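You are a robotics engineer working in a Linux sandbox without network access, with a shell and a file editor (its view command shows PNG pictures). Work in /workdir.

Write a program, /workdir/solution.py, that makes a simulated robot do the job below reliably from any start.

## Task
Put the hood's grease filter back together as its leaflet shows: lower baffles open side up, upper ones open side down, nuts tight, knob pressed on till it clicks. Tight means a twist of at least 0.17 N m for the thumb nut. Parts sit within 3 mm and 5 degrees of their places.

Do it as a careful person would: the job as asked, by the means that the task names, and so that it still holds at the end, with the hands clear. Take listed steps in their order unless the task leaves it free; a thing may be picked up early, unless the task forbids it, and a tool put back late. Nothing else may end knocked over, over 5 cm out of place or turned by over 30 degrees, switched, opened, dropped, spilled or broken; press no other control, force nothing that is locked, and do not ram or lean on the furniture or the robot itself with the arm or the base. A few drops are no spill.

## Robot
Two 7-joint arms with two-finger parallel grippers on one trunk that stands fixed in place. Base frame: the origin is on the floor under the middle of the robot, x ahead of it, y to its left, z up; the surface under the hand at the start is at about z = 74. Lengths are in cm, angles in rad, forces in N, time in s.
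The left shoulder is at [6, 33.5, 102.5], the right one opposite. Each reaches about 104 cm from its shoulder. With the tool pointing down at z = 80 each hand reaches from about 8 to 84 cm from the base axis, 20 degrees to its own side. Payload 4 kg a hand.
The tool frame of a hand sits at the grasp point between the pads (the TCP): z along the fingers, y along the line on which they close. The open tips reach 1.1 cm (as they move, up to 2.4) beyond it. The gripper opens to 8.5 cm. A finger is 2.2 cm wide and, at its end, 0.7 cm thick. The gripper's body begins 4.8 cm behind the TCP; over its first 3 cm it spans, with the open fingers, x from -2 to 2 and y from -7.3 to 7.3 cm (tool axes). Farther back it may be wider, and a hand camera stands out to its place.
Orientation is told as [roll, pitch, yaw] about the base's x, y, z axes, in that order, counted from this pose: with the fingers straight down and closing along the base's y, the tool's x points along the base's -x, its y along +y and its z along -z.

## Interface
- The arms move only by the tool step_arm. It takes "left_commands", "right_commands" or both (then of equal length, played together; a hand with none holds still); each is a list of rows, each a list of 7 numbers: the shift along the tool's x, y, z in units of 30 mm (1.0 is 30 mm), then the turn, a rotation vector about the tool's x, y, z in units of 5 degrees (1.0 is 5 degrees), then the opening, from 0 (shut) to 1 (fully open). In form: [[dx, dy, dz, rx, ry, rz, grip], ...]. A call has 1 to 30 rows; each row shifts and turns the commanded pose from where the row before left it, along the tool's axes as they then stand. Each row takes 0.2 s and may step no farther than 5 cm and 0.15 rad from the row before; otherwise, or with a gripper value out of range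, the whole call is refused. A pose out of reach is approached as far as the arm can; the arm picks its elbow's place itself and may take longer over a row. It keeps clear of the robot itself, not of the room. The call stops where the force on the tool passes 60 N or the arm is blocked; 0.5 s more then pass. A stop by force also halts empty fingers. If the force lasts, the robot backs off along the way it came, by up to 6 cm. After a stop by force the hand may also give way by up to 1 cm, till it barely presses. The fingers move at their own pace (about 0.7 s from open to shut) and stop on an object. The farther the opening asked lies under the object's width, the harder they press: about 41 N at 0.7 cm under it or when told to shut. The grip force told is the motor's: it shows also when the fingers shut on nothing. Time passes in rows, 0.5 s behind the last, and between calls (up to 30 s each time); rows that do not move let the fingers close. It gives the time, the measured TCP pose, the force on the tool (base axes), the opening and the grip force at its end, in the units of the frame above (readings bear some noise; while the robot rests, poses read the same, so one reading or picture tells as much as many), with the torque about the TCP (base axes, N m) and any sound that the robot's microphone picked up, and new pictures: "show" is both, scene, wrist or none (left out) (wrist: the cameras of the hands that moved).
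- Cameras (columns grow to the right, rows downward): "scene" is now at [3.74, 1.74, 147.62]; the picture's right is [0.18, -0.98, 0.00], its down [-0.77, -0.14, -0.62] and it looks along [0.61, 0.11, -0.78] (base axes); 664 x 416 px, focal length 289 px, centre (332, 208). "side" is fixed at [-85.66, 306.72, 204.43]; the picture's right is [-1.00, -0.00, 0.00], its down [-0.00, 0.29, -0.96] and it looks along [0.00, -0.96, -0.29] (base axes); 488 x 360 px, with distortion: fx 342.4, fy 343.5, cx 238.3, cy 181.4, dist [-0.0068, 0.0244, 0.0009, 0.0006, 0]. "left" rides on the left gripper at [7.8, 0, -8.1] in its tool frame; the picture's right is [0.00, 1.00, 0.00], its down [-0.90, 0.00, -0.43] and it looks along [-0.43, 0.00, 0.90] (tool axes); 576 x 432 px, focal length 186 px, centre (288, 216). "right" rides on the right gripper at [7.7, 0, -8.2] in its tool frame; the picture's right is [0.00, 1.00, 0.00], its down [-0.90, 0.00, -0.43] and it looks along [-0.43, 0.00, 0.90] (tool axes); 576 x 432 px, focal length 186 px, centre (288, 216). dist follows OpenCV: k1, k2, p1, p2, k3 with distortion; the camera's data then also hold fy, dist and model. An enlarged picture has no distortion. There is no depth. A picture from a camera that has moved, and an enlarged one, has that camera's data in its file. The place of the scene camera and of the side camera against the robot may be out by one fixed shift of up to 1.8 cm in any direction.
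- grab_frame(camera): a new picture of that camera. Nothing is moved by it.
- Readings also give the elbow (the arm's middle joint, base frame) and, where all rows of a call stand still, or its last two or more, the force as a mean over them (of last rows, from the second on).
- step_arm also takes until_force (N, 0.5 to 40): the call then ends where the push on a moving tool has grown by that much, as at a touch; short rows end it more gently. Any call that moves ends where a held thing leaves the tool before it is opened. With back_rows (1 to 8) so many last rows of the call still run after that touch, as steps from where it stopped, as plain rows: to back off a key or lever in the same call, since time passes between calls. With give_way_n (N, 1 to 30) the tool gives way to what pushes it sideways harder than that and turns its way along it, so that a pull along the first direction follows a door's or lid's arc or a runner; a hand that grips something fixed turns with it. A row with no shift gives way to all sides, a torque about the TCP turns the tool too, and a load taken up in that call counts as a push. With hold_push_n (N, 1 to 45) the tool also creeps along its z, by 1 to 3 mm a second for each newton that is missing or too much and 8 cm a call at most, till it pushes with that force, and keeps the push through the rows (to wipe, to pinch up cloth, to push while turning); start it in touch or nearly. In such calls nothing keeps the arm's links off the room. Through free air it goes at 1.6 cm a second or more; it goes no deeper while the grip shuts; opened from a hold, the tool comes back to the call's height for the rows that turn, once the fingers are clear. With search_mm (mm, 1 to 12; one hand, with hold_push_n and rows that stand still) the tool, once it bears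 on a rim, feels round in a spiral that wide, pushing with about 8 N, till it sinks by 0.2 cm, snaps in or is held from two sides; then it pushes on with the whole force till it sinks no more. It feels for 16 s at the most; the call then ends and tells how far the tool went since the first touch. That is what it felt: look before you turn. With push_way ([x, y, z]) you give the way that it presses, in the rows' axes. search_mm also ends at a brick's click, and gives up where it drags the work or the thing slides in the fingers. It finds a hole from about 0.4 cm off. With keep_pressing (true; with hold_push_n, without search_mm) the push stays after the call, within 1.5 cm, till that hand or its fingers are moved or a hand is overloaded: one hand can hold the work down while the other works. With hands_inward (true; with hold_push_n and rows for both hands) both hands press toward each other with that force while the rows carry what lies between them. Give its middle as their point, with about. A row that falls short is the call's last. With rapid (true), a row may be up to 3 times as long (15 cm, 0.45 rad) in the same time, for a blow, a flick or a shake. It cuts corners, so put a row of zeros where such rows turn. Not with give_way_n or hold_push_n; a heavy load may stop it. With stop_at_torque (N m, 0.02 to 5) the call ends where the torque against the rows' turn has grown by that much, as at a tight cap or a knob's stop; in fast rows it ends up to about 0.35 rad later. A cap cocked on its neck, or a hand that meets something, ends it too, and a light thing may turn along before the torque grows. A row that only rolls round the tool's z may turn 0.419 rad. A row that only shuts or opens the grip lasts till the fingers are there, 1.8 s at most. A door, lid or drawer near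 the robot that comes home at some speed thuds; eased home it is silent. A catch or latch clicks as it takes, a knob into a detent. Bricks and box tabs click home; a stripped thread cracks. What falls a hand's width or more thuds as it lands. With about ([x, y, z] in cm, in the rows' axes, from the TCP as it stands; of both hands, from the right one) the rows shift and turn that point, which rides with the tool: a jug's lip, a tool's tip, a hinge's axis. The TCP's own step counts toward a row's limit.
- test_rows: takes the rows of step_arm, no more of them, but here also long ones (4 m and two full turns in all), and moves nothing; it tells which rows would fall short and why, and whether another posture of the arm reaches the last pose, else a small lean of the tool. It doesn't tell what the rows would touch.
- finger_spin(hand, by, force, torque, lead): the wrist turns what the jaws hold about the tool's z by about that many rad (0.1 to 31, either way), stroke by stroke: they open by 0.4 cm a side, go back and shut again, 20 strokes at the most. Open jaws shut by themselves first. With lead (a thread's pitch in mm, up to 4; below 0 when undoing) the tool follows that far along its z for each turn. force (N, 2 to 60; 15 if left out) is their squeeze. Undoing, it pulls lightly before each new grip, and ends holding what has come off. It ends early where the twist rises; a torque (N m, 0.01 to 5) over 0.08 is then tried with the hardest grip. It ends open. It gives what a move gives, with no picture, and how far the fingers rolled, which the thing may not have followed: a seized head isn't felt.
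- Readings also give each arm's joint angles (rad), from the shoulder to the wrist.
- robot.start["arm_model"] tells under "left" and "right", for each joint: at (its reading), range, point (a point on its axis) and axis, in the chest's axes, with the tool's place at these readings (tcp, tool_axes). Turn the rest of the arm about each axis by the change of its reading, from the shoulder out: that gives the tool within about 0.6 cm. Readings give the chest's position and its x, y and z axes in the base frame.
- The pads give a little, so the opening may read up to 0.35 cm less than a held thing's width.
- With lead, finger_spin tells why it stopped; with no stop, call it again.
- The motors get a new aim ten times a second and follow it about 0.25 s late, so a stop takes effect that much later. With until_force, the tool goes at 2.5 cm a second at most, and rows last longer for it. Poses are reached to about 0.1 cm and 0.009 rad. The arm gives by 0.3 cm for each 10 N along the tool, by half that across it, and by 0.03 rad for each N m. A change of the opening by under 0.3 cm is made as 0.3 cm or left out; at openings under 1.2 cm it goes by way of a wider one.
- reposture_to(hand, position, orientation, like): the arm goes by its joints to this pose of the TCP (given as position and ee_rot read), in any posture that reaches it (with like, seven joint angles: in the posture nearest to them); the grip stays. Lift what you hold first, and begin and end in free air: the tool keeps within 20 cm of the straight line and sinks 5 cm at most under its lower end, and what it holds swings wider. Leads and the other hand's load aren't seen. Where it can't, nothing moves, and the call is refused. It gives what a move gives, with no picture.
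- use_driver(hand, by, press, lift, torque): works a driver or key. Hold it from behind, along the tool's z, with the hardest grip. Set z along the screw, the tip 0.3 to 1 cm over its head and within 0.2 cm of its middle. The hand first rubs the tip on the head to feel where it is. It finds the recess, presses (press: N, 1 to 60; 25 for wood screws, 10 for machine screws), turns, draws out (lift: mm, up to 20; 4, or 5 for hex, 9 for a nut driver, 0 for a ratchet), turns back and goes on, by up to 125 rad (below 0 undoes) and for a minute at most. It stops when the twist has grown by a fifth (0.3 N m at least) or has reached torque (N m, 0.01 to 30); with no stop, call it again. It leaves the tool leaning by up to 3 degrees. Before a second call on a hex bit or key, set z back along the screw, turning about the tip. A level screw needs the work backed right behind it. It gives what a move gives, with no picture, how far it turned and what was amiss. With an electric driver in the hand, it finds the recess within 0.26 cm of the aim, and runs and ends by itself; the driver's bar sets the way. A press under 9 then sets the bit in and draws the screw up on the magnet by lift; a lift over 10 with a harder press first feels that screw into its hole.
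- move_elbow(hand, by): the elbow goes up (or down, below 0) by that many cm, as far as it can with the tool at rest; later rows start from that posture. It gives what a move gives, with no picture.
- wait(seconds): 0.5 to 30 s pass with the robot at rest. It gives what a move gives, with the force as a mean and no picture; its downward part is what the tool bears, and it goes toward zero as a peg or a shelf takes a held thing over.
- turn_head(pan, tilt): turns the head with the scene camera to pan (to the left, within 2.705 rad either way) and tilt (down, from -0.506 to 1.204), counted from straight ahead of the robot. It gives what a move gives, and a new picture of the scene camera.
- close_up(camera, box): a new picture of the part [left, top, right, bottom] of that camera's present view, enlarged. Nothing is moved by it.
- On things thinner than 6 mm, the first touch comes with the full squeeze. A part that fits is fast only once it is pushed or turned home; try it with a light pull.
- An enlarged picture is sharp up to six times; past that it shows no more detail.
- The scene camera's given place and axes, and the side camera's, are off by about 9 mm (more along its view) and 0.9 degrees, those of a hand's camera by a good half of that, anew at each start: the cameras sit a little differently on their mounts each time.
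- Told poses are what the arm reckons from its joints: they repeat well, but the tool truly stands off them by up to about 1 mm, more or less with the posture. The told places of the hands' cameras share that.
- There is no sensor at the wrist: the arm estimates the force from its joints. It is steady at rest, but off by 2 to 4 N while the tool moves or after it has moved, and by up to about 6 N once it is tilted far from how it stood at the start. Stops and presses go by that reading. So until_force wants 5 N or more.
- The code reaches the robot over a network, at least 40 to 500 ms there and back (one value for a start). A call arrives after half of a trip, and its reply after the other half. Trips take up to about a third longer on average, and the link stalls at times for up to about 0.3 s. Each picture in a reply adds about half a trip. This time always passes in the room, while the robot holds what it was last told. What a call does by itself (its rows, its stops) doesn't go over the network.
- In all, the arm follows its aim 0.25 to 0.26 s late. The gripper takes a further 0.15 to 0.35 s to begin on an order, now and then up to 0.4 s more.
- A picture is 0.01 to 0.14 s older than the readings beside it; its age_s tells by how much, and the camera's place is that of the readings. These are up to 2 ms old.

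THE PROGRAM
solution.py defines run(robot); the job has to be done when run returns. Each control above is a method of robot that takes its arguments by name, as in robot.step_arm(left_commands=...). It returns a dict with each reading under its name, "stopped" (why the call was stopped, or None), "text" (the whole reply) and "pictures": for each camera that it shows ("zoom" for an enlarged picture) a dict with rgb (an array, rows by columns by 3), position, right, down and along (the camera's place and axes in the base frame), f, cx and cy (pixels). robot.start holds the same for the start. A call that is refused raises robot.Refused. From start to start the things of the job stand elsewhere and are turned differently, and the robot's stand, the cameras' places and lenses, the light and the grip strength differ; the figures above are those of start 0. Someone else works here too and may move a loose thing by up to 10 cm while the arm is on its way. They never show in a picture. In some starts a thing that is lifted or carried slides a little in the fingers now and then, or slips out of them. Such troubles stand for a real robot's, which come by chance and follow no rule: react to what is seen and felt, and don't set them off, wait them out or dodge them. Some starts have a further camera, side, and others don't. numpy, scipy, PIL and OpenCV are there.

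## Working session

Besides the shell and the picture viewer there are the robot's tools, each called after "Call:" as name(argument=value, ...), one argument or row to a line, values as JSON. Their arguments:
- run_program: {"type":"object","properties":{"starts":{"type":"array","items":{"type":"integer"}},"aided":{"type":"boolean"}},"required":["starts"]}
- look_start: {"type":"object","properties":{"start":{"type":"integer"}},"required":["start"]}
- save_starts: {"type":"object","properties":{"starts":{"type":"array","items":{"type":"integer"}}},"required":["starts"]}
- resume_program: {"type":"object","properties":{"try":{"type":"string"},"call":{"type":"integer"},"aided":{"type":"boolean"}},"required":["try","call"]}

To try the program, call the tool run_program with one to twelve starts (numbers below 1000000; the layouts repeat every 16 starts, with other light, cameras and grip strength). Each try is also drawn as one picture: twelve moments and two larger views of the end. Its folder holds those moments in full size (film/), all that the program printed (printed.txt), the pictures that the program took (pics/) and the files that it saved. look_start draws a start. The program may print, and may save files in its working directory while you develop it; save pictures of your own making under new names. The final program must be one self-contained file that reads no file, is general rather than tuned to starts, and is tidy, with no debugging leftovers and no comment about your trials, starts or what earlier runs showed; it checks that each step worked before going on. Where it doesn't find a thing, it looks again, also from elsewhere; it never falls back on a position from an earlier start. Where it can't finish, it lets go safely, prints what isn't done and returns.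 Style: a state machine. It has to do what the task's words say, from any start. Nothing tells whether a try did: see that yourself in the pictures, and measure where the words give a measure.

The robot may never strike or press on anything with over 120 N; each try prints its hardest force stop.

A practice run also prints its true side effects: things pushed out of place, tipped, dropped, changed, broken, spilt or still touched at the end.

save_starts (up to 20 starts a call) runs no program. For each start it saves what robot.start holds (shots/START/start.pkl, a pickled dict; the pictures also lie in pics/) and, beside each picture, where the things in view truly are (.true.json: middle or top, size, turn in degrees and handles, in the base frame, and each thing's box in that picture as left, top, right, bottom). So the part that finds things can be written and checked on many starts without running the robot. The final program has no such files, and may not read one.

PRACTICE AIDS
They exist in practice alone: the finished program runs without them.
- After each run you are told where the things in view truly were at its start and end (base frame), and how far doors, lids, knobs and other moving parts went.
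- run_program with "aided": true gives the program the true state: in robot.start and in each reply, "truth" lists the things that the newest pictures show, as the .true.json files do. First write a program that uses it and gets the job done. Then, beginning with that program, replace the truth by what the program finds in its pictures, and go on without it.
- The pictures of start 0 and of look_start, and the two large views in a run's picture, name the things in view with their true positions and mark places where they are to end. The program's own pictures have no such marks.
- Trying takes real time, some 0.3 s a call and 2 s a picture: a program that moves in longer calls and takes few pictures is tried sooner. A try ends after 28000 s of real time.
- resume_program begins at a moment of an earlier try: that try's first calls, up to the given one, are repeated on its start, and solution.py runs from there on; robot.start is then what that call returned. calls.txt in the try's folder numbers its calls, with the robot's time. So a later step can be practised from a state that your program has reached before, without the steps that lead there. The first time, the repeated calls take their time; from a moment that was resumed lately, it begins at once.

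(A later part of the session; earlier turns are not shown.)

```bash
cd /workdir; cat src/d_whunt.py src/e_arm.py src/f_grips.py
```

```text
# ------------------------------------------------------------------ finding a fallen part

class Hunt:
    """The search of two views for a part that lies anyhow, somewhere among things that are known.

    A pose gains by each of the part's edges that the views show, and by each known edge that they lack and
    that the part would hide. It loses where it is the other way round.
    """

    PAR, RANGE, LOWEST, HIGHEST = 0.6, 16, TABLE_Z - 0.4, BOARD_Z + 6.6

    def __init__(self, views, known):
        self.views, self.known = views, known
        self.random = np.random.default_rng(0)
        self.known_edges = [[np.concatenate(column) for column in zip(*(self.edges(view, thing) for thing in known))]
                            for view in views]

    def edges(self, view, thing):
        """The points of the thing's edges that should show, and what each is worth."""
        points, tangents = view.visible_edges(thing, [other for other in self.known if other is not thing])
        near = 2.1 if thing in self.known else 1.5
        return placed(thing.pose, points), (view.misses(thing.pose[None], points, tangents)[0] < near) - self.PAR

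    def gain(self, thing):
        return sum(self.edges(view, thing)[1].sum() - worth[~view.sees(points, [thing])].sum()
                   for view, (points, worth) in zip(self.views, self.known_edges))

    def rough_gains(self, shape, poses):
        """About the gains of a long part, for many poses at once."""
        few = self.random.permutation(len(shape.points))[:120]
        angles = np.arange(24) * np.pi / 12
        visible = np.array([~shape.hides(shape.points[few], [4, 20 * np.cos(a), 20 * np.sin(a)]) for a in angles])
        spine = [(x, 0, shape.height / 2, 1) for x in np.linspace(-0.9, 0.9, 12) * shape.half_length]
        spines = (poses @ np.transpose(spine))[:, :3].transpose(0, 2, 1)
        gains = 0
        for view, (points, worth) in zip(self.views, self.known_edges):
            eyes = inv(poses) @ view.camera[:, 3]
            shown = visible[np.rint(np.arctan2(eyes[:, 2], eyes[:, 1]) / angles[1]).astype(int)]
            fits = 1 / (1 + (view.misses(poses, shape.points[few], shape.tangents[few]) / 2) ** 2)
            gains += (shown * (fits - self.PAR / 2)).mean(axis=1) * len(shape.points)
            columns, rows = np.rint(view.project(points)).astype(int).T
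            density, scale = np.zeros(view.size[::-1]), view.scale(Thing(shape, poses[0]))
            np.add.at(density, (rows, columns), worth * scale ** 2)
            density = cv2.GaussianBlur(density, (0, 0), 0.6 * shape.half_width * scale)
            gains -= view.lookup(density, spines).mean(axis=1) * 4 * shape.half_length * shape.half_width
        return gains

    def lines(self, around):
        """The ends of the nearly level lines in space that the two views may show."""
        detector, segments, lines = cv2.createLineSegmentDetector(cv2.LSD_REFINE_STD, 1.0, 0.6, 1.0), [], []
        for view in self.views:
            ends = detector.detect(np.uint8(view.image.mean(axis=2).clip(0, 255)))[0].reshape(-1, 2, 2)
            segments.append((view.camera[:3, 3], view.rays(ends[norm(ends[:, 0] - ends[:, 1], axis=1) > 20])))
        for (eye, rays), (other_eye, other_rays) in itertools.permutations(segments):
            for first, last in other_rays:
                normal = np.cross(first, last)
                ends = eye + rays * ((other_eye - eye) @ normal / (rays @ normal + 1e-12))[..., None]
                after, before = (np.cross(first, ends - other_eye) @ normal, np.cross(ends - other_eye, last) @ normal)
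                lines.append(ends[(after > 0).any(axis=1) & (before > 0).any(axis=1)])
        lines = np.concatenate(lines)
        heights, lengths = lines[..., 2], norm(lines[:, 1] - lines[:, 0], axis=1)
        return lines[(heights.min(axis=1) > self.LOWEST) & (heights.max(axis=1) < self.HIGHEST)
                     & (np.ptp(heights, axis=1) < 0.35 * lengths) & (lengths > 2.5) & (lengths < 26)
                     & (norm(lines.mean(axis=1) - around, axis=1) < self.RANGE + 2)]

    def long_guesses(self, part, count=20000):
        """The likeliest of many poses in which one of the part's long edges lies on a line."""
        lines, random, kinds = self.lines(part.middle), self.random, kinds_of(part.shape)
        for shape in kinds if len(lines) else ():
            start, end = random.choice(lines, count).transpose(1, 0, 2)
            along, across = unit(end - start), unit(np.cross(UP, end - start))
            poses = nudge(np.pad((start + end) / 2, ((0, 0), (0, 3))))
            poses[:, :3, :3] = np.stack([along, across, np.cross(along, across)], axis=2)
            rolls, shifts = np.zeros((2, count, 6))
            rolls[:, 3] = random.normal(0, 0.6, count).clip(-1.6, 1.6)
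            slack = np.maximum(shape.half_length - norm(end - start, axis=1) / 2, 0.2)
            shifts[:, 0] = random.uniform(-1.5, 1.5, count).clip(-1, 1) * slack
            shifts[:, 1] = random.choice(SIDES, count) * shape.half_width
            shifts[:, 2] = random.choice([0, -shape.height], count)
            poses, kept = poses @ nudge(rolls) @ nudge(shifts), []
            for where in poses[np.argsort(-self.rough_gains(shape, poses))[:1500]]:
                if len(kept) < 12 // len(kinds) and all(other.stray(where) > 1 for other in kept):
                    kept.append(Thing(shape, where))
                    yield kept[-1], (0.4, 0.15, 0.15, 0.1, 0.012, 0.012)

    @staticmethod
    def round_guesses(part):
        """The part turned every way about its middle."""
        for shape, tilts in zip(kinds_of(part.shape), (np.radians([0, 30, 60, 90, 120]), np.radians([0, 30]))):
            for tilt in tilts:
                for bearing in np.linspace(0, 2 * np.pi, int(1 + 11 * np.sin(tilt)), endpoint=False):
                    where = pose(part.middle, turn(tilt * turn(bearing * UP)[:, 0])) @ pose(-shape.height / 2 * UP)
                    yield Thing(shape, where), (0.25, 0.25, 0.25, 0.2, 0.2, 0)

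    def spot(self, part):
        """An upright pose at the place where both views show a blob of the round part's colour."""
        flat, heights = slice(-self.RANGE, self.RANGE, 0.25), slice(self.LOWEST + 0.8, self.HIGHEST, 0.25)
        places = np.mgrid[flat, flat, heights].reshape(3, -1).T + part.middle * [1, 1, 0]
        material, alike = ("brass", kinds_of(NUT)) if part.shape in kinds_of(NUT) else ("black", [BAR])
        scores = 1
        for view in self.views:
            mask = np.float32(materials(view.rgb, view.tint, np.ones(view.size[::-1], bool))[material])
            for thing in (thing for thing in self.known if thing.shape in alike):
                cv2.fillConvexPoly(mask, cv2.convexHull(np.int32(view.project(thing.points()))), 0)
            core, halo = (cv2.GaussianBlur(mask, (0, 0), size * view.scale(part)) for size in (0.7, 2))
            scores = scores * view.lookup(np.maximum(core - 0.7 * halo, 0), places)
        places = places[np.argsort(-scores)[:(scores > 0.03).sum()]]
        for view in self.views:
            places = places[view.sees(places)]
        if not len(places):
            raise Trouble(f"the {NAMES[part.shape]} is not to be seen")
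        return level(places[0] - part.shape.height / 2 * UP)

    def find(self, part):
        """The part in the pose that gains most, and the share of its edges found."""
        guesses = self.round_guesses(part) if part.shape.round else self.long_guesses(part)
        fits = [(fit(thing, self.views, spread, self.known)[0], spread) for thing, spread in guesses]
        fits.sort(key=lambda entry: -self.gain(entry[0]))
        fits = [fit(thing, self.views, np.divide(spread, 2), self.known) for thing, spread in fits[:3]]
        return max(fits, key=lambda entry: self.gain(entry[0]), default=(part, 0))


# ------------------------------------------------------------------ the arms

FULL_OPENING = 8.53
TIP = 2.4
CARRY_Z = BOARD_Z + 5.3
DOWNWARD = np.diag([1.0, -1.0, -1.0])


def hand_pose(tips, heading, lean=0.0):
    """The TCP's pose with the fingertips here, the camera toward the heading and the fingers leaning that way."""
    return pose(tips, turn(heading * UP) @ turn([0, -lean, 0]) @ DOWNWARD) @ pose([0, 0, -TIP])


def tips_of(tool):
    return placed(tool, [0, 0, TIP])


def drawn_back(tool, length):
    return tool @ pose([0, 0, -length])


def swing_and_heading(tool):
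    """The tool's lean from straight down as a rotation vector, and its heading once that lean is undone."""
    axis = np.array([tool[1, 2], -tool[0, 2], 0])
    swing = axis / max(norm(axis), 1e-9) * np.arccos(np.clip(-tool[2, 2], -1, 1))
    return swing, np.arctan2(tool[1, 0] + tool[0, 1], tool[0, 0] - tool[1, 1])


class Arm:
    """One arm: it keeps track of the commanded pose and turns target poses into rows."""

    NEAREST, REACH, WRIST_LENGTH, ELBOW_ROOM = 30.0, 72.5, 31.0, 42.0
    ROLL_RANGE, LEAN_RANGE = 2.55, 1.1

    def __init__(self, robot, name):
        self.robot, self.name = robot, name
        self.side = 1 if name == "left" else -1
        self.shoulder = np.array([6, 33.5 * self.side, 102.5])
        self.reply = robot.start
        self.aim, self.opening = self.tool, min(self.width, FULL_OPENING)
        self.mount_error, self.wood_tint = np.eye(4), None
        self.camera_mount = inv(self.tool) @ View(robot.start["pictures"][name]).told
        self.rest, self.rest_angles = hand_pose((46, 37 * self.side, 99), 0), None

    def reading(self, name):
        return self.reply[f"{self.name}_{name}"]

    @property
    def tool(self):
        axes = Rotation.from_euler("xyz", self.reading("ee_rot")).as_matrix() @ np.diag([-1, 1, -1])
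        return pose(self.reading("position"), axes)

    @property
    def width(self):
        return self.reading("gripper_width")

    def bearing(self, tool):
        return np.arctan2(tool[1, 3] - self.shoulder[1], tool[0, 3] - self.shoulder[0])

    def roll(self, tool, near=0.0):
        """The heading against the arm's own direction, which is about what the last joint takes."""
        return near + wrapped(swing_and_heading(tool)[1] - self.bearing(tool) - near)

    def stretch(self, tool):
        return norm(placed(tool, [0, 0, -self.WRIST_LENGTH]) - self.shoulder)

    def elbow_swing(self):
        """How far the elbow has swung outward from the upright plane through the shoulder and the wrist."""
        wrist = placed(self.tool, [0, 0, -self.WRIST_LENGTH])
        return self.side * unit(np.cross(UP, wrist - self.shoulder)) @ (self.reading("elbow") - self.shoulder)

    def strain(self, *tools):
        """How awkward the worst of these poses is; infinite if one is out of reach."""
        stretches, roll = [self.stretch(tool) for tool in tools], max(abs(self.roll(tool)) for tool in tools)
        lean = max(np.arccos(np.clip(-tool[2, 2], -1, 1)) for tool in tools)
        if (min(stretches) < self.NEAREST or max(stretches) > self.REACH
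                or roll > self.ROLL_RANGE or lean > self.LEAN_RANGE):
            return np.inf
        crossing = max(0, *(-self.side * tool[1, 3] for tool in tools))
        return (max(stretches) / self.REACH) ** 12 + (roll / self.ROLL_RANGE) ** 4 + crossing / 15

    def within_reach(self, tool):
        """The pose, moved toward the shoulder or away from it as far as needed."""
        way = placed(tool, [0, 0, -self.WRIST_LENGTH]) - self.shoulder
        least, most = np.sqrt(np.maximum(np.square([self.NEAREST, self.REACH - 1]) - way[2] ** 2, 0))
        out = norm(way[:2])
        return pose(unit(way * [1, 1, 0]) * (np.clip(out, max(least, way[2] + 5), most) - out)) @ tool

    def path(self, targets, stride):
        """Poses through the targets, with the tips on straight lines and the roll kept off its limit."""
        roll = self.roll(self.aim, near=-self.side * self.reading("joint angles")[6])
        stops = []
        for tool in (self.aim, *targets):
            straight_on = not stops or abs(self.roll(tool, near=roll) - roll) < 0.5
            roll = self.roll(tool, near=roll if straight_on else 0)
            stops.append(np.r_[tips_of(tool), swing_and_heading(tool)[0], self.bearing(tool) + roll])
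        poses = []
        for start, end in zip(stops, stops[1:]):
            step = end - start
            count = int(max(norm(step[:3]) / stride, (norm(step[3:6]) + abs(step[6])) / 0.12)) + 1
            poses += [pose(at[:3], turn(at[3:6])) @ hand_pose((0, 0, 0), at[6])
                      for at in np.linspace(start, end, count + 1)[1:]]
        return poses

    def run_rows(self, poses, **options):
        """Runs the rows through these poses and goes on from where the tool then is. Tells whether they ended
        at a touch that was asked for."""
        steps = [inv(a) @ b for a, b in zip([self.aim, *poses], poses)]
        rows = [[*map(float, step[:3, 3] / 3), *map(float, np.degrees(turn_vector(step)) / 5),
                 float(self.opening / FULL_OPENING)] for step in steps]
        self.reply = self.robot.step_arm(**{f"{self.name}_commands": rows}, **options)
        self.aim, stopped = self.tool, self.reply["stopped"]
        if stopped and "as much as was asked" not in stopped:
            raise Trouble(stopped)
        return bool(stopped)

    def play(self, poses, **options):
        """Like run_rows, but the last pose has to be reached, and stays the aim."""
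        if self.run_rows(poses, **options):
            return True
        if norm(self.tool[:3, 3] - poses[-1][:3, 3]) > 1 or norm(turn_vector(self.tool @ inv(poses[-1]))) > 0.1:
            raise Trouble(f"the {self.name} arm fell short of its aim")
        self.aim = poses[-1]
        return False

    def move(self, *targets, stride=3.5, rest=0, **options):
        """Moves through the targets. Tells whether a touch that was asked for ended the move."""
        poses = self.path(targets, stride)
        poses += poses[-1:] * rest
        for part in np.array_split(poses, -(-len(poses) // (30 if options else 20))):
            if self.play(list(part), **options):
                return True
            swing = self.elbow_swing()
            too_far_out = swing > 2 and self.side * self.reading("elbow")[1] > self.ELBOW_ROOM
            if (too_far_out or abs(swing) > 12) and self.tool[2, 3] > BOARD_Z + 7:
                self.raise_elbow()
        return False

    def settle(self, target):
        """Moves to the target through free air, and corrects the aim if it has drifted."""
        self.move(target, stride=1.5, rest=1)
        shift, twist = tips_of(self.tool) - tips_of(target), turn_vector(self.tool @ inv(target))
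        if abs(shift).max() > 0.07 or abs(twist).max() > 0.007:
            self.aim = self.tool
            self.play([target] * 2)

    def set_opening(self, opening):
        self.opening = opening
        self.play([self.aim])

    def press(self, force):
        """Pushes along the fingers with this force and draws back. Tells whether a click was heard."""
        self.run_rows([self.aim] * 20, hold_push_n=force)
        heard = "heard" in self.reply["text"]
        self.draw_back()
        return heard

    def draw_back(self):
        self.run_rows([drawn_back(self.aim, length) for length in (1.5, 3, 4.5, 4.5)])

    def raise_elbow(self):
        self.reply = self.robot.move_elbow(hand=self.name, by=15)

    def park(self):
        """Goes to the resting pose, and there back to the first resting posture if the joints have wound up."""
        if norm(self.aim[:3, 3] - self.rest[:3, 3]) < 1:
            return
        tips = tips_of(self.aim)
        lifted = raised(self.aim, max(CARRY_Z + 3 - tips[2], 0))
        self.move(lifted, hand_pose(tips_of(lifted), swing_and_heading(lifted)[1]), self.rest)
        self.rest_angles = self.rest_angles or list(self.reading("joint angles"))
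        if abs(np.subtract(self.reading("joint angles"), self.rest_angles)).max() > 1.8:
            self.reply = self.robot.reposture_to(hand=self.name, position=list(self.reading("position")),
                                                 orientation=list(self.reading("ee_rot")), like=self.rest_angles)
            self.aim = self.tool

    def spin(self, **options):
        """Turns what is between the jaws, stroke by stroke. Gives the reason why that stopped, if any."""
        self.reply = self.robot.finger_spin(hand=self.name, **options)
        self.aim, self.opening = self.tool, self.width
        return self.reply["stopped"] or ""

    def look(self, points=None):
        """A picture from the hand's camera, enlarged to these points if there are any."""
        if points is None:
            picture = self.robot.grab_frame(camera=self.name)["pictures"][self.name]
        else:
            picture = self.robot.close_up(camera=self.name, box=self.box_round(points))["pictures"]["zoom"]
        return View(picture, self.mount_error, Thing(gripper_shape(round(self.width, 1)), self.tool), self.wood_tint)

    def box_round(self, points):
        whole = View(self.robot.start["pictures"][self.name])
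        whole.camera = self.tool @ self.camera_mount @ self.mount_error
        pixels = np.clip(whole.project(points), 0, whole.size)
        low, high = pixels.min(axis=0), pixels.max(axis=0)
        size = whole.size * np.clip(1.1 * ((high - low) / whole.size).max(), 0.2, 1)
        corner = np.clip((low + high - size) / 2, 0, whole.size - size)
        return [int(round(value)) for value in (*corner, *(corner + size))]

    def look_at(self, thing, margin):
        corners = np.array(list(itertools.product(SIDES, SIDES, [0]))) * margin
        return self.look((thing.points()[::5, None] + corners).reshape(-1, 3))

    def viewpoint(self, point, distance, heading=0.0, lean=0.3):
        """The pose from which the camera sees the point clear of the fingers."""
        tool = hand_pose((0, 0, 0), heading, lean)
        camera = tool @ self.camera_mount
        sight = camera[:3, :3] @ [0, -0.31, 0.95]
        return self.within_reach(pose(point - distance * sight - camera[:3, 3]) @ tool)


# ------------------------------------------------------------------ choosing a grip

CARRY_Z = BOARD_Z + 5.3
APPROACH = 4.5


@dataclass
class Grip:
    """A way to hold a part: the TCP's pose in the part's axes, the width between the pads, and the opening
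    with which the fingers come down."""
    hold: np.ndarray
    width: float
    opening: float
    cost: float = 0.0

    @property
    def release(self):
        return max(self.width + 0.5, 1.25)


def long_grips(shape):
    """Across the part, or by one flange of an open channel where there is no room beside it."""
    bands = [(0, 2 * shape.half_width, 0)] + [(1.42 * s, 0.15, 1.5) for s in SIDES if shape is LOWER]
    leans = [(0.2, 0), (0.35, 0.2), (0.5, 0.6)]
    shifts = [(0, 0), (2.5, 1), (-2.5, 1), (4.5, 2.5), (-4.5, 2.5)]
    heights = [(0.22, 0), (0.5, 0.5)] if shape is BAR else [(0.35, 0), (0.65, 0.5)]
    rooms = [(1.3, 0), (0.7, 0.4)]
    for (side, width, a), (lean, b), (shift, c), (height, d), (room, e) in itertools.product(
            bands, leans, shifts, heights, rooms):
        hold = hand_pose((shift, side, height + 1.1 * np.sin(lean)), 0, lean)
        yield Grip(hold, width, max(width + room, 1.25), a + b + c + d + e)


def round_grips(shape, leans=(0,), shifts=(0,)):
    """Round the head."""
    depths = [(0.6 if shape is NUT else 0.8, 0), (0.35, 0.8)]
    for lean, shift, (depth, cost), room in itertools.product(leans, shifts, depths, (1.3, 0.7)):
        hold = hand_pose((0, 0, shape.height - 0.45), 0, lean) @ pose([shift, 0, depth])
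        width = 2 * shape.half_width
        yield Grip(hold, width, width + room, cost + abs(shift) + abs(lean) + 1.3 - room)


def usual_grips(part):
    return list(round_grips(part.shape) if part.shape.round else long_grips(part.shape))


def awkward_grips(part):
    """Grips that only serve to move a part that is hemmed in or has tipped over: aslant, shallow, from a side."""
    shape = part.shape
    if shape.round:
        leans = [lean for lean in 0.262 * np.arange(-2, 12) if abs(abs(lean) - tilt_of(part.pose)) < 1.1]
        return list(round_grips(shape, leans, shifts=(0, 0.35, -0.35, 0.7, -0.7)))
    grips = []
    for quarter, lean, shift, depth, room in itertools.product(
            (0, 1, -1), (0.05, 0.3), (0, 2, -2, 4, -4, 6, -6), (0.9, 0.55, 0.3), (1.3, 0.7)):
        width, height = np.roll([2 * shape.half_width, shape.height], quarter)
        sideways = pose(shape.height / 2 * UP, turn([quarter * np.pi / 2, 0, 0]))
        hold = sideways @ hand_pose((shift, 0, height / 2 - depth + 1.1 * np.sin(lean)), 0, lean)
        grips.append(Grip(hold, width, width + room, abs(shift) / 2 + 2 * (1 - depth) + 1.3 - room))
    return grips


def spins(part):
    """The poses that mean the same for a part that is alike when turned about its own axis."""
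    if part.shape.round and np.sin(tilt_of(part.pose)) < 0.25:
        return [part.pose @ level((0, 0, 0), yaw - yaw_of(part.pose)) for yaw in np.arange(16) * np.pi / 8]
    uphill = np.arctan2(part.pose[2, 1], part.pose[2, 0]) if part.shape.round else 0
    return [part.pose @ level((0, 0, 0), uphill + yaw) for yaw in (0, np.pi)]


def at_carry_height(tool, hold):
    """The tool's pose, raised till the held part passes over everything on the bench."""
    return raised(tool, max(CARRY_Z - (tool @ inv(hold))[2, 3], 2))


def hand_clears(tool, opening, things, gap=0.1):
    hand = Thing(gripper_shape(round(opening, 1), with_camera=True), tool)
    near = (thing for thing in things if thing.distance([tool[:3, 3]])[0] < 24)
    return all(hand.gap(thing) > gap for thing in near)


def choose_grip(arms, part, grips, targets, things):
    """The arm, the grip, and the part's poses before and after, for the easiest way to bring the part to one
    of the targets (a cost and a pose each). None if there is no way."""
    things = [thing for thing in things if thing is not part]
    starts, ways = spins(part), []
    for grip in grips:
        for arm in arms:
            def strain(where):
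                tool = where @ grip.hold
                return arm.strain(tool, drawn_back(tool, APPROACH), at_carry_height(tool, grip.hold))
            picks = [(strain(start), start) for start in starts]
            puts = [(cost + strain(target), target) for cost, target in targets]
            ways += [(grip.cost + a + b, arm, grip, start, target) for a, start in picks for b, target in puts]
    known = {}

    def clear(where, grip, opening):
        key = id(where), id(grip), opening
        if key not in known:
            known[key] = hand_clears(where @ grip.hold, opening, things)
        return known[key]

    for cost, arm, grip, start, target in sorted(ways, key=lambda way: way[0]):
        if cost == np.inf:
            return None
        if clear(target, grip, grip.release) and clear(start, grip, grip.opening):
            return arm, grip, start, target
```

```bash
cd /workdir; cat src/g_job.py
```

```text
# ------------------------------------------------------------------ the job

NUT_TORQUE = 0.24
KNOB_FORCES = (36, 45, 45)
TOUCH = 7
SURE, FAIR = 0.72, 0.55
MOST_TROUBLES, MOST_ROUNDS, MOST_STATES = 30, 120, 1000


class Job:
    """The state machine. Each state is a method that returns the next state, or raises Trouble."""

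    def __init__(self, robot):
        self.arms = [Arm(robot, name) for name in ("left", "right")]
        self.frame = self.home = self.bench = self.knob_side = None
        self.seats, self.loose, self.tried = [], [], []
        self.surveys = self.rounds = self.troubles = 0
        # The part in work, its seat (None while it is only moved aside), its poses before and after,
        # the planned grip, and the TCP's pose in the part's axes while the part is held.
        self.part = self.seat = self.origin = self.target = self.grip = self.hold = None

    # -------------------------------------------------------------- what is where

    def seated(self, seat):
        return Thing(seat.shape, self.frame.pose @ seat.place)

    def assembly(self, but=None):
        pin = Thing(KNOB_PIN, self.frame.pose @ level((0, STUD_Y * self.knob_side, RIM_Z)))
        return [self.frame, pin, *(self.seated(seat) for seat in self.seats if seat.filled and seat is not but)]

    def screens(self, thing):
        """What may hide some of the thing from a camera."""
        things = [*self.assembly(), *(part for part in self.loose if not part.shape.round)]
        near = (other for other in things if other.distance([thing.position])[0] < thing.shape.radius + 4)
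        return [self.bench.board, *(other for other in near if other is not thing)]

    def obstacles(self):
        return [self.bench.surroundings, self.bench.board, *self.assembly(), *self.loose]

    def lacking(self, shape):
        """Whether fewer such parts are known to lie about than there are empty seats for them."""
        kinds = kinds_of(shape)
        return (sum(part.shape in kinds for part in self.loose)
                < sum(seat.shape in kinds and not seat.filled for seat in self.seats))

    def work_place(self):
        """Where the frame lies during the work: near enough for the far studs, and still on the board."""
        room = self.bench.half_size[0] + placed(inv(self.bench.pose), self.home[:3, 3])[0] - WALL_X
        for draw in np.arange(0, room + 0.4, 0.2):
            place = self.home @ pose([-draw, 0, 0])
            far_studs = [(arm, placed(place, [STUD_X, STUD_Y * arm.side, CARRY_Z - BOARD_Z])) for arm in self.arms]
            if max(arm.stretch(hand_pose(stud, 0)) for arm, stud in far_studs) < Arm.REACH - 4:
                break
        return place

    def lane(self):
        """The room that the frame takes, on its way to its work place too."""
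        ends = [placed(inv(self.home) @ place, FRAME.points) for place in (self.frame.pose, self.work_place())]
        low, high = np.min(ends, axis=(0, 1)), np.max(ends, axis=(0, 1))
        return Thing(Shape([(low[0], high[0], low[1], high[1], -2, 12)]), self.home)

    def inward(self):
        """The way from the seat to the frame's middle, in the frame's axes."""
        return np.arctan2(-self.seat.place[1, 3], -self.seat.place[0, 3])

    def height_over_target(self):
        return (self.arm.tool @ inv(self.hold))[2, 3] - self.target[2, 3]

    def lies_in(self, part, seat):
        """Whether a baffle or a bar lies in this seat, or a nut or the knob sits on the tip of its stud or lower."""
        heights = np.arange(0, seat.entry, 0.1) if part.shape.round else [0]
        return part.shape is seat.shape and min(part.stray(raised(self.seated(seat).pose, z)) for z in heights) < 0.45

    def tries(self, part):
        return sum(norm(part.position - spot) < 2 for spot in self.tried)

    def fill(self, seat):
        self.loose.remove(self.part)
        self.part, seat.filled, seat.done = None, True, not seat.shape.round

    # -------------------------------------------------------------- moves that several states use

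    def use(self, arm):
        if arm is not self.arm:
            self.park(self.arm)
        self.arm = arm

    def park(self, arm):
        arm.move(raised(arm.aim, max(CARRY_Z + 3 - tips_of(arm.aim)[2], 0)), hand_pose((35, 37 * arm.side, 104), 0))

    def travel(self, target, opening):
        """Takes the empty hand to the target over everything on the bench."""
        arm = self.arm
        over = [raised(tool, max(CARRY_Z + 1.5 - tips_of(tool)[2], 0)) for tool in (arm.aim, target)]
        if over[0][2, 3] > arm.aim[2, 3] + 2:
            arm.move(over[0])
        arm.opening = opening
        arm.move(*over, target, rest=2)

    def carry(self, target):
        """Lifts the held part and takes it over the target."""
        self.arm.move(at_carry_height(self.arm.aim, self.hold), stride=1.2)
        self.arm.move(at_carry_height(target @ self.hold, self.hold), stride=2.5, rest=2)

    def close_on(self, tool, width):
        """Brings the open fingers down along their own axis and shuts them on something of this width."""
        arm = self.arm
        arm.settle(drawn_back(tool, 1.8))
        if arm.move(tool, stride=0.6, until_force=TOUCH + 2) and norm(arm.tool[:3, 3] - tool[:3, 3]) > 0.25:
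            raise Trouble("the fingers met something on their way down")
        arm.set_opening(0)
        if not max(width - 0.45, width / 3) < arm.width < width + 0.25:
            raise Trouble(f"the fingers hold {arm.width} cm, not {width:.1f} cm")

    def lower_onto(self, target):
        """Lowers the held part till it is at the target or touches something."""
        self.arm.move(raised(target, -0.25) @ self.hold, stride=0.25, until_force=TOUCH)

    def let_go(self):
        self.part.pose, self.hold = self.arm.tool @ inv(self.hold), None
        self.arm.set_opening(self.grip.release)

    # -------------------------------------------------------------- looks that several states use

    def find_frame(self):
        """Looks for the frame over a wide area, from several places if need be."""
        arm, shape = self.arm, frame_with([seat for seat in self.seats if seat.filled])
        expected = self.frame.pose if self.frame else level((68, 0, BOARD_Z))
        guesses = [(Thing(shape, expected), (0.6, 0.6, 0, 0, 0, 0.04))]
        guesses += [(Thing(shape, expected @ pose([x, y, 0])), (3, 3, 0, 0, 0, 0.08))
                    for y in (0, 9, -9, 18, -18) for x in (3, -3, 9, -9)]
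        for side in (0, 10, -10):
            self.travel(arm.viewpoint(expected[:3, 3] + [0, side, 0], 36, lean=0.25), FULL_OPENING)
            seen, share = best_fit(guesses, [arm.look()], [], enough=0.62)
            if share > 0.45:
                self.frame = Thing(FRAME, seen.pose)
                return
        raise Trouble("the frame was not found")

    def see_frame(self, around=None, spread=0.3):
        """Takes the frame's pose from a new picture, of its whole or of the part around a point."""
        points = self.frame.points()
        view = self.arm.look(points if around is None else points[norm(points - around, axis=1) < 14])
        expected = Thing(FRAME, level((*self.frame.position[:2], BOARD_Z), yaw_of(self.frame.pose)))
        seen, share = fit(expected, [view], (spread, spread, 0.05, 0.002, 0.002, spread / 20), self.screens(self.frame))
        if share < 0.5:
            raise Trouble("the frame is not where it was")
        self.frame.pose = seen.pose

    def see_held_part(self):
        """Takes the part's pose in the hand from a new picture, as it may slide. Tells whether it was seen."""
        arm, shape = self.arm, self.part.shape
        expected = Thing(shape, arm.tool @ inv(self.hold))
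        spreads = ([(0.12, 0.05, 0.15, 0.005, 0.02, 0), (0.4, 0.05, 0.4, 0.005, 0.15, 0)] if shape.round else
                   [(0.2, 0.06, 0.12, 0.005, 0.012, 0.006), (0.8, 0.1, 0.4, 0.01, 0.1, 0.01)])
        seen, share = best_fit([(expected, spread) for spread in spreads], [arm.look_at(expected, 0.5)], [], SURE)
        if share > FAIR:
            self.part.pose, self.hold = seen.pose, inv(seen.pose) @ arm.tool
        return share > FAIR

    def aim_at_seat(self):
        """Looks at the held part and at the frame, and renews the target from that."""
        if not self.see_held_part():
            raise Trouble(f"the {NAMES[self.part.shape]} is not as it was taken")
        in_frame = inv(self.frame.pose) @ self.target
        self.see_frame(around=self.part.position)
        self.target = self.frame.pose @ in_frame

    def look_down_on(self, part, margin):
        """Two pictures of the part from above, from either side."""
        heading = 0 if part.shape.round else wrapped(yaw_of(part.pose), np.pi)
        self.use(max(self.arms, key=lambda arm: arm.side * part.position[1] + 15 * (arm is self.arm)))
        above = self.arm.viewpoint(part.position, 19 if part.shape.round else 23, heading, 0.15)
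        views = []
        for side in SIDES:
            self.travel(self.arm.within_reach(above @ pose([0, side * (5 + self.surveys % 3), 0])), 5)
            views.append(self.arm.look_at(part, margin))
        return views

    def examine(self, part):
        """Settles what a loose part is and how it lies."""
        seen, share = identify(part, self.look_down_on(part, 2.2), self.bench, self.screens(part))
        if share < SURE:
            ground = [thing for thing in self.obstacles() if thing is not part]
            fallen = find_fallen(part, self.look_down_on(part, 6), ground)
            seen, share = fallen if fallen[1] > share + 0.05 else (seen, share)
        if share < (SURE + FAIR) / 2:
            raise Trouble(f"the {NAMES[part.shape]} is not where it was")
        part.shape, part.pose = seen.shape, seen.pose

    def see_over_seat(self):
        """The nut or the knob that was left on its seat, and its height over that seat."""
        seat = self.seat
        place = self.seated(seat).pose
        tools = [hand_pose(place[:3, 3] + (seat.shape.height + 1.6) * UP, self.inward() + aside)
                 for aside in (0, 0.5, -0.5, 1, -1)]
        arm, tool = min(itertools.product(self.arms, tools),
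                        key=lambda way: way[0].strain(way[1]) + (way[0] is not self.arm))
        self.use(arm)
        self.travel(tool, 2 * seat.shape.half_width + 1.3)
        self.see_frame(around=place[:3, 3], spread=0.6)
        expected = Thing(seat.shape, raised(self.seated(seat).pose, 0.2))
        seen, share = fit(expected, [arm.look_at(expected, 0.8)], (0.1, 0.1, 0.3, 0.03, 0.03, 0), self.assembly(seat))
        print("over seat", (inv(self.seated(seat).pose) @ seen.pose)[:3, 3].round(2), round(tilt_of(seen.pose), 3))
        if share < FAIR or not self.lies_in(seen, seat):
            self.part, seat.filled = expected, False
            raise Trouble(f"the {NAMES[seat.shape]} has left its seat")
        return seen, seen.position[2] - self.seated(seat).position[2]

    # -------------------------------------------------------------- states: getting to know the bench

    def prepare(self):
        """Finds the frame, and learns from it how each hand's camera sits and how it renders colours."""
        for arm in self.arms:
            arm.raise_elbow()
        self.park(next(arm for arm in self.arms if arm is not self.arm))
        self.find_frame()
        for arm in self.arms:
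            self.use(arm)
            views = []
            for heading, lean in ((0, 0.4), (1.3 * arm.side, 0.1), (-1.3 * arm.side, 0.3), (0, 0)):
                self.travel(arm.viewpoint(self.frame.position, 25 + self.troubles, heading, lean), FULL_OPENING)
                views.append(arm.look(self.frame.points()))
            mount_error, frame_pose, consistent = calibrate(self.frame, views, [])
            if not consistent:
                raise Trouble(f"the {arm.name} camera's views of the frame disagree")
            arm.mount_error, self.frame.pose = mount_error, frame_pose
            for view in views:
                view.camera = view.told @ mount_error
            arm.wood_tint = wood_tint(self.frame, views[0])
        pins = {side: Thing(KNOB_PIN, self.frame.pose @ level((0, STUD_Y * side, RIM_Z))) for side in SIDES}
        self.knob_side = max(SIDES, key=lambda side: fit(pins[side], views, (0.03, 0.03, 0, 0, 0, 0), [self.frame])[1])
        self.home = level((*self.frame.position[:2], BOARD_Z), yaw_of(self.frame.pose))
        self.seats = leaflet_seats(self.knob_side)
        return self.survey

    def survey(self):
        """Maps the bench and the loose parts, each time from somewhat other places."""
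        if self.surveys:
            self.find_frame()
        shift = 3 * np.array([np.sin(2 * self.surveys), np.sin(3 * self.surveys), 0])
        self.surveys += 1
        views = []
        for arm in sorted(self.arms, key=lambda arm: arm is not self.arm):
            self.use(arm)
            for x, y, lean in ((-6, 28, 0.25), (-27, 22, 0.05)):
                station = self.home[:3, 3] + [x, y * arm.side, 26] + shift
                self.travel(arm.within_reach(hand_pose(station, 0, lean)), FULL_OPENING)
                views.append((arm.look(), arm.wood_tint))
        if not self.bench:
            plan = Plan(views)
            self.bench = Bench(plan.patch("wood", 0.75), plan.patch("table", 4))
        self.loose = loose_parts(views, self.bench, self.assembly())
        # The survey doesn't show what has fallen on the frame or on other parts.
        if self.part and self.lacking(self.part.shape):
            self.loose.append(self.part)
        print("loose", [(NAMES[part.shape][:7], part.position.round(1).tolist()) for part in self.loose])
        return self.survey if self.surveys < 3 and any(map(self.lacking, NAMES)) else self.choose

    def choose(self):
        """Decides what comes next."""
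        self.rounds += 1
        self.seat = next((seat for seat in self.seats if not seat.done), None)
        if not self.seat:
            return self.return_frame
        if self.rounds > MOST_ROUNDS:
            return self.finish
        if self.seat.filled:
            return self.check_nut if self.seat.shape is NUT else self.press_knob
        lane = self.lane()
        parts = [part for part in self.loose if lane.distance(part.points()).min() < 1.2 and self.tries(part) < 4]
        if parts:
            self.seat = None
        elif not any(seat.filled for seat in self.seats) and self.frame.stray(self.work_place()) > 1.5:
            return self.draw_frame
        else:
            parts = [part for part in self.loose if part.shape is self.seat.shape]
        if not parts:
            raise Trouble(f"no {NAMES[self.seat.shape]} was found")
        place = self.seated(self.seat).position if self.seat else self.frame.position
        self.part = min(parts, key=lambda part: (self.tries(part), part.shape.round, norm(part.position - place)))
        return self.pick_up

    # -------------------------------------------------------------- states: moving the frame

    def slide_frame(self, place, handle, width):
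        """Takes the frame by the handle (a point in its axes) and slides it along the board to the place."""
        holds = [hand_pose(handle + 1.1 * np.sin(lean) * UP, side * np.pi / 2, lean)
                 for side in SIDES for lean in (0.2, 0.35)]
        arm, hold = min(itertools.product(self.arms, holds),
                        key=lambda way: way[0].strain(self.frame.pose @ way[1], place @ way[1]))
        self.use(arm)
        self.travel(drawn_back(self.frame.pose @ hold, APPROACH + 2), width + 1.4)
        self.see_frame(spread=0.6)
        self.close_on(self.frame.pose @ hold, width)
        goal = place @ hold
        arm.move(raised(goal, arm.aim[2, 3] - goal[2, 3]), stride=0.5, until_force=30)
        self.frame.pose = arm.tool @ inv(hold)
        arm.set_opening(width + 1.4)
        arm.move(drawn_back(arm.aim, APPROACH + 2), rest=2)
        self.see_frame(spread=0.8)
        if self.frame.stray(place) > 1.5:
            raise Trouble("the frame did not slide to its place")

    def draw_frame(self):
        self.slide_frame(self.work_place(), np.array([-WALL_X, 0, 0.9]), 0.35)
        return self.choose

    def return_frame(self):
        self.slide_frame(self.home, np.array([-STUD_X, 0, RIM_Z + 0.25]), 2 * BAR.half_width)
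        return self.finish

    # -------------------------------------------------------------- states: moving a part

    def seat_targets(self):
        """The part's poses in its seat. Over a stud or a pin the camera looks from the frame's middle."""
        place = self.seated(self.seat).pose
        if not self.seat.shape.round:
            return [(0, place @ level((0, 0, 0), yaw)) for yaw in (0, np.pi)]
        return [(abs(aside), place @ level((0, 0, 0), self.inward() + aside)) for aside in (0, 0.5, -0.5, 1, -1)]

    def aside_targets(self):
        """The part's poses on free ground near by, where both arms reach a small part. A part that has tipped
        over is turned as near to upright as the hand can bring it."""
        part, shape = self.part, self.part.shape
        obstacles = [thing for thing in (self.lane(), *self.loose) if thing is not part]
        worst = max if shape.round else min
        spots = sorted(self.bench.free_spots(part, obstacles, room=3),
                       key=lambda spot: worst(arm.stretch(hand_pose(spot[:3, 3], 0)) for arm in self.arms) > 66)
        yaws, hinge, tilts = ((np.arange(8) * np.pi / 4, 1, (0.35, np.pi / 2)) if shape.round else
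                              ((0, np.pi), 0, (0.8,)))
        tips = [0] + [side * tilt for tilt in tilts for side in SIDES if tilt < tilt_of(part.pose) - 0.3]
        places = [(0.2 * k, spot @ level((0, 0, 0), yaw)) for k, spot in enumerate(spots[:12:4]) for yaw in yaws]
        return [(cost + 8 * abs(tip), tipped_over(shape, place, tip * place[:3, hinge]))
                for cost, place in places for tip in tips]

    def plan_move(self):
        """The way to bring the part to its seat or, if it can't go there as it lies, to free ground."""
        part, things = self.part, self.obstacles()
        plain = usual_grips(part) if tilt_of(part.pose) < (0.25 if part.shape.round else 0.7) else []
        way = self.seat and choose_grip(self.arms, part, plain, self.seat_targets(), things)
        if way:
            return way
        self.seat, targets = None, self.aside_targets()
        return (choose_grip(self.arms, part, plain, targets, things)
                or choose_grip(self.arms, part, awkward_grips(part), targets, things))

    def pick_up(self):
        """Takes the part and carries it over its seat or over free ground."""
        part = self.part
        self.tried.append(part.position)
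        self.examine(part)
        for seat in self.seats:
            if not seat.filled and self.lies_in(part, seat):
                self.fill(seat)
                return self.choose
        if self.seat and part.shape is not self.seat.shape:
            return self.choose
        way = self.plan_move()
        if not way:
            return self.rake
        arm, self.grip, part.pose, self.target = way
        print("grip", NAMES[part.shape], arm.name, round(self.grip.cost, 2), round(self.grip.width, 2),
              round(tilt_of(part.pose), 2), self.target[:3, 3].round(1), round(tilt_of(self.target), 2))
        self.use(arm)
        self.travel(drawn_back(part.pose @ self.grip.hold, APPROACH), self.grip.opening)
        tipping = 0.04 if tilt_of(part.pose) > 0.05 else 0.003
        spread = (0.3, 0.3, 0.08 + 4 * tipping, tipping, tipping, 0 if part.shape.round else 0.015)
        seen, share = fit(part, [arm.look_at(part, 0.8)], spread, self.screens(part))
        if share < FAIR:
            raise Trouble(f"the {NAMES[part.shape]} has moved")
        self.origin = part.pose = seen.pose
        self.close_on(part.pose @ self.grip.hold, self.grip.width)
        self.hold = self.grip.hold
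        self.carry(self.target)
        if not self.seat:
            return self.set_down
        return self.set_on_stud if part.shape is NUT else self.insert

    def rake(self):
        """Draws a part that can't be gripped where it lies toward open ground, under the shut fingertips."""
        part = self.part
        others = [thing for thing in (self.bench.surroundings, *self.assembly(), *self.loose) if thing is not part]
        ways = [3 * turn(angle * UP)[:, 0] for angle in np.arange(8) * np.pi / 4]
        way = max(ways, key=lambda way: min(thing.distance(part.points() + way + 2 * UP).mean() for thing in others))
        top = np.r_[part.middle[:2], part.points()[:, 2].max()]
        tools = [hand_pose(top, yaw_of(part.pose) + half_turn) for half_turn in (0, np.pi)]
        arm, tool = min(itertools.product(self.arms, tools), key=lambda way: way[0].strain(way[1]))
        self.use(arm)
        self.travel(raised(tool, 1.5), 0)
        arm.move(raised(tool, -1.5), stride=0.25, until_force=TOUCH - 1)
        arm.run_rows(arm.path([pose(way) @ arm.aim], 0.3), hold_push_n=4)
        arm.draw_back()
        part.pose = pose(way / 2) @ part.pose
        return self.survey

    def set_down(self):
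        """Puts the held part on free ground."""
        seen = self.see_held_part()
        self.lower_onto(self.target)
        if seen and self.height_over_target() > 0.5:
            raise Trouble(f"something lies where the {NAMES[self.part.shape]} was to be put")
        self.let_go()
        self.arm.move(drawn_back(self.arm.aim, 3), stride=1.5)
        return self.choose

    def insert(self):
        """Lowers the held part over its pins till it lies in its seat."""
        arm, seat = self.arm, self.seat
        self.aim_at_seat()
        for _ in range(4):
            arm.settle(raised(self.target, seat.entry + 0.35) @ self.hold)
            self.aim_at_seat()
            arm.settle(raised(self.target, seat.entry + 0.15) @ self.hold)
            self.lower_onto(self.target)
            print("height", round(self.height_over_target(), 2))
            if self.height_over_target() < (0.6 if seat.shape is KNOB else 0.3):
                self.let_go()
                return self.check_seat
        raise Trouble(f"the {NAMES[seat.shape]} does not go into its seat")

    def check_seat(self):
        """Sees from above whether the part that was let go lies in its seat."""
        arm, seat, part = self.arm, self.seat, self.part
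        arm.move(raised(arm.aim, 4), stride=1.5, rest=2)
        if part.shape is not KNOB:
            self.see_frame()
            expected = self.seated(seat)
            seen, share = fit(expected, [arm.look_at(part, 1)], (0.2, 0.2, 0.25, 0.02, 0.03, 0.02), self.assembly())
            print("stray", round(seen.stray(expected.pose), 2), share)
            if share < FAIR or not self.lies_in(seen, seat):
                raise Trouble(f"the {NAMES[part.shape]} does not lie in its seat")
        self.fill(seat)
        return self.choose

    # -------------------------------------------------------------- states: making things fast

    def set_on_stud(self):
        """Sets the held nut on its stud, with the wrist wound back for the first turn."""
        arm = self.arm
        self.aim_at_seat()
        self.target = self.target @ level((0, 0, 0), 2.3 - arm.roll(arm.aim))
        arm.move(at_carry_height(self.target @ self.hold, self.hold))
        arm.settle(raised(self.target, self.seat.entry + 0.2) @ self.hold)
        arm.move(self.target @ self.hold, stride=0.15, until_force=TOUCH - 1)
        print("height", round(self.height_over_target(), 2))
        self.fill(self.seat)
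        return self.start_thread

    def start_thread(self):
        """Gives the nut between the fingers most of a turn under a light push."""
        arm, hold, self.hold = self.arm, self.hold, None
        for _ in range(2):
            nut = arm.aim @ inv(hold)
            turns = [nut @ level((0, 0, 0), -angle) @ hold for angle in 0.14 * np.arange(1, 18)]
            arm.run_rows(turns, hold_push_n=5)
        return self.tighten

    def tighten(self):
        """Spins the nut between the fingers down till it takes the torque."""
        for _ in range(4):
            stopped = self.arm.spin(by=31, force=15, torque=NUT_TORQUE, lead=1)
            self.seat.forced = "rose to the torque" in stopped
            if stopped:
                break
        self.arm.set_opening(2 * NUT.half_width + 1.3)
        return self.check_nut

    def check_nut(self):
        """A nut is tight if it took the torque and lies on the bar. If not, the fingers go round it again."""
        seat = self.seat
        nut, height = self.see_over_seat()
        if seat.forced and height < 0.3:
            seat.done = True
            return self.choose
        seat.efforts += 1
        if seat.efforts > 4:
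            return self.finish
        arm, grip = self.arm, next(round_grips(NUT))
        heading = swing_and_heading(arm.aim)[1] + 2.3 - arm.roll(arm.aim)
        self.close_on(level(nut.position, heading) @ grip.hold, grip.width)
        if seat.forced:
            arm.spin(by=-4, force=15, lead=-1)
            arm.set_opening(grip.opening)
            seat.forced = False
            return self.check_nut
        if height < 0.4:
            return self.tighten
        self.hold = grip.hold
        return self.start_thread

    def press_knob(self):
        """Presses on the knob's head with shut fingers till it clicks."""
        seat = self.seat
        knob, height = self.see_over_seat()
        if seat.forced and height < 0.3:
            seat.done = True
            return self.choose
        if seat.efforts == len(KNOB_FORCES):
            return self.finish
        arm = self.arm
        arm.opening = 0
        arm.settle(hand_pose(placed(knob.pose, [0, 0, KNOB.height + 0.9]), swing_and_heading(arm.aim)[1]))
        seat.efforts += 1
        seat.forced = arm.press(KNOB_FORCES[seat.efforts - 1])
        return self.press_knob

    # -------------------------------------------------------------- states: trouble and the end

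    def recover(self):
        """Gets the hand clear. A part that is still held goes back to where it was taken from."""
        arm = self.arm
        self.troubles += 1
        arm.run_rows([arm.aim] * 2)
        if self.hold is not None and arm.width > self.grip.width / 3:
            self.carry(self.origin)
            self.lower_onto(self.origin)
            self.let_go()
        elif self.hold is not None:
            self.part.pose, self.hold = arm.tool @ inv(self.hold), None
        if arm.opening < arm.width - 0.1:
            arm.set_opening(max(arm.width + 0.6, 1.25))
        if tips_of(arm.aim)[2] < CARRY_Z:
            arm.draw_back()
        if self.troubles > MOST_TROUBLES:
            return self.finish
        return self.survey if self.seats else self.prepare

    def finish(self):
        self.park(self.arm)

    def report(self):
        undone = [NAMES[seat.shape] for seat in self.seats if not seat.done] if self.seats else ["the whole filter"]
        if self.seats and self.frame.stray(self.home) > 3:
            undone.append("pushing the frame back")
        print("Not done: " + ", ".join(undone) if undone else "Done: the filter is together.")


def run(robot):
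    job = Job(robot)
    state = job.prepare
    for _ in range(MOST_STATES):
        try:
            print("state", state.__name__)
            state = state()
        except (Trouble, robot.Refused) as trouble:
            print(f"Trouble: {trouble}")
            state = job.recover
        if not state:
            break
    job.report()
```

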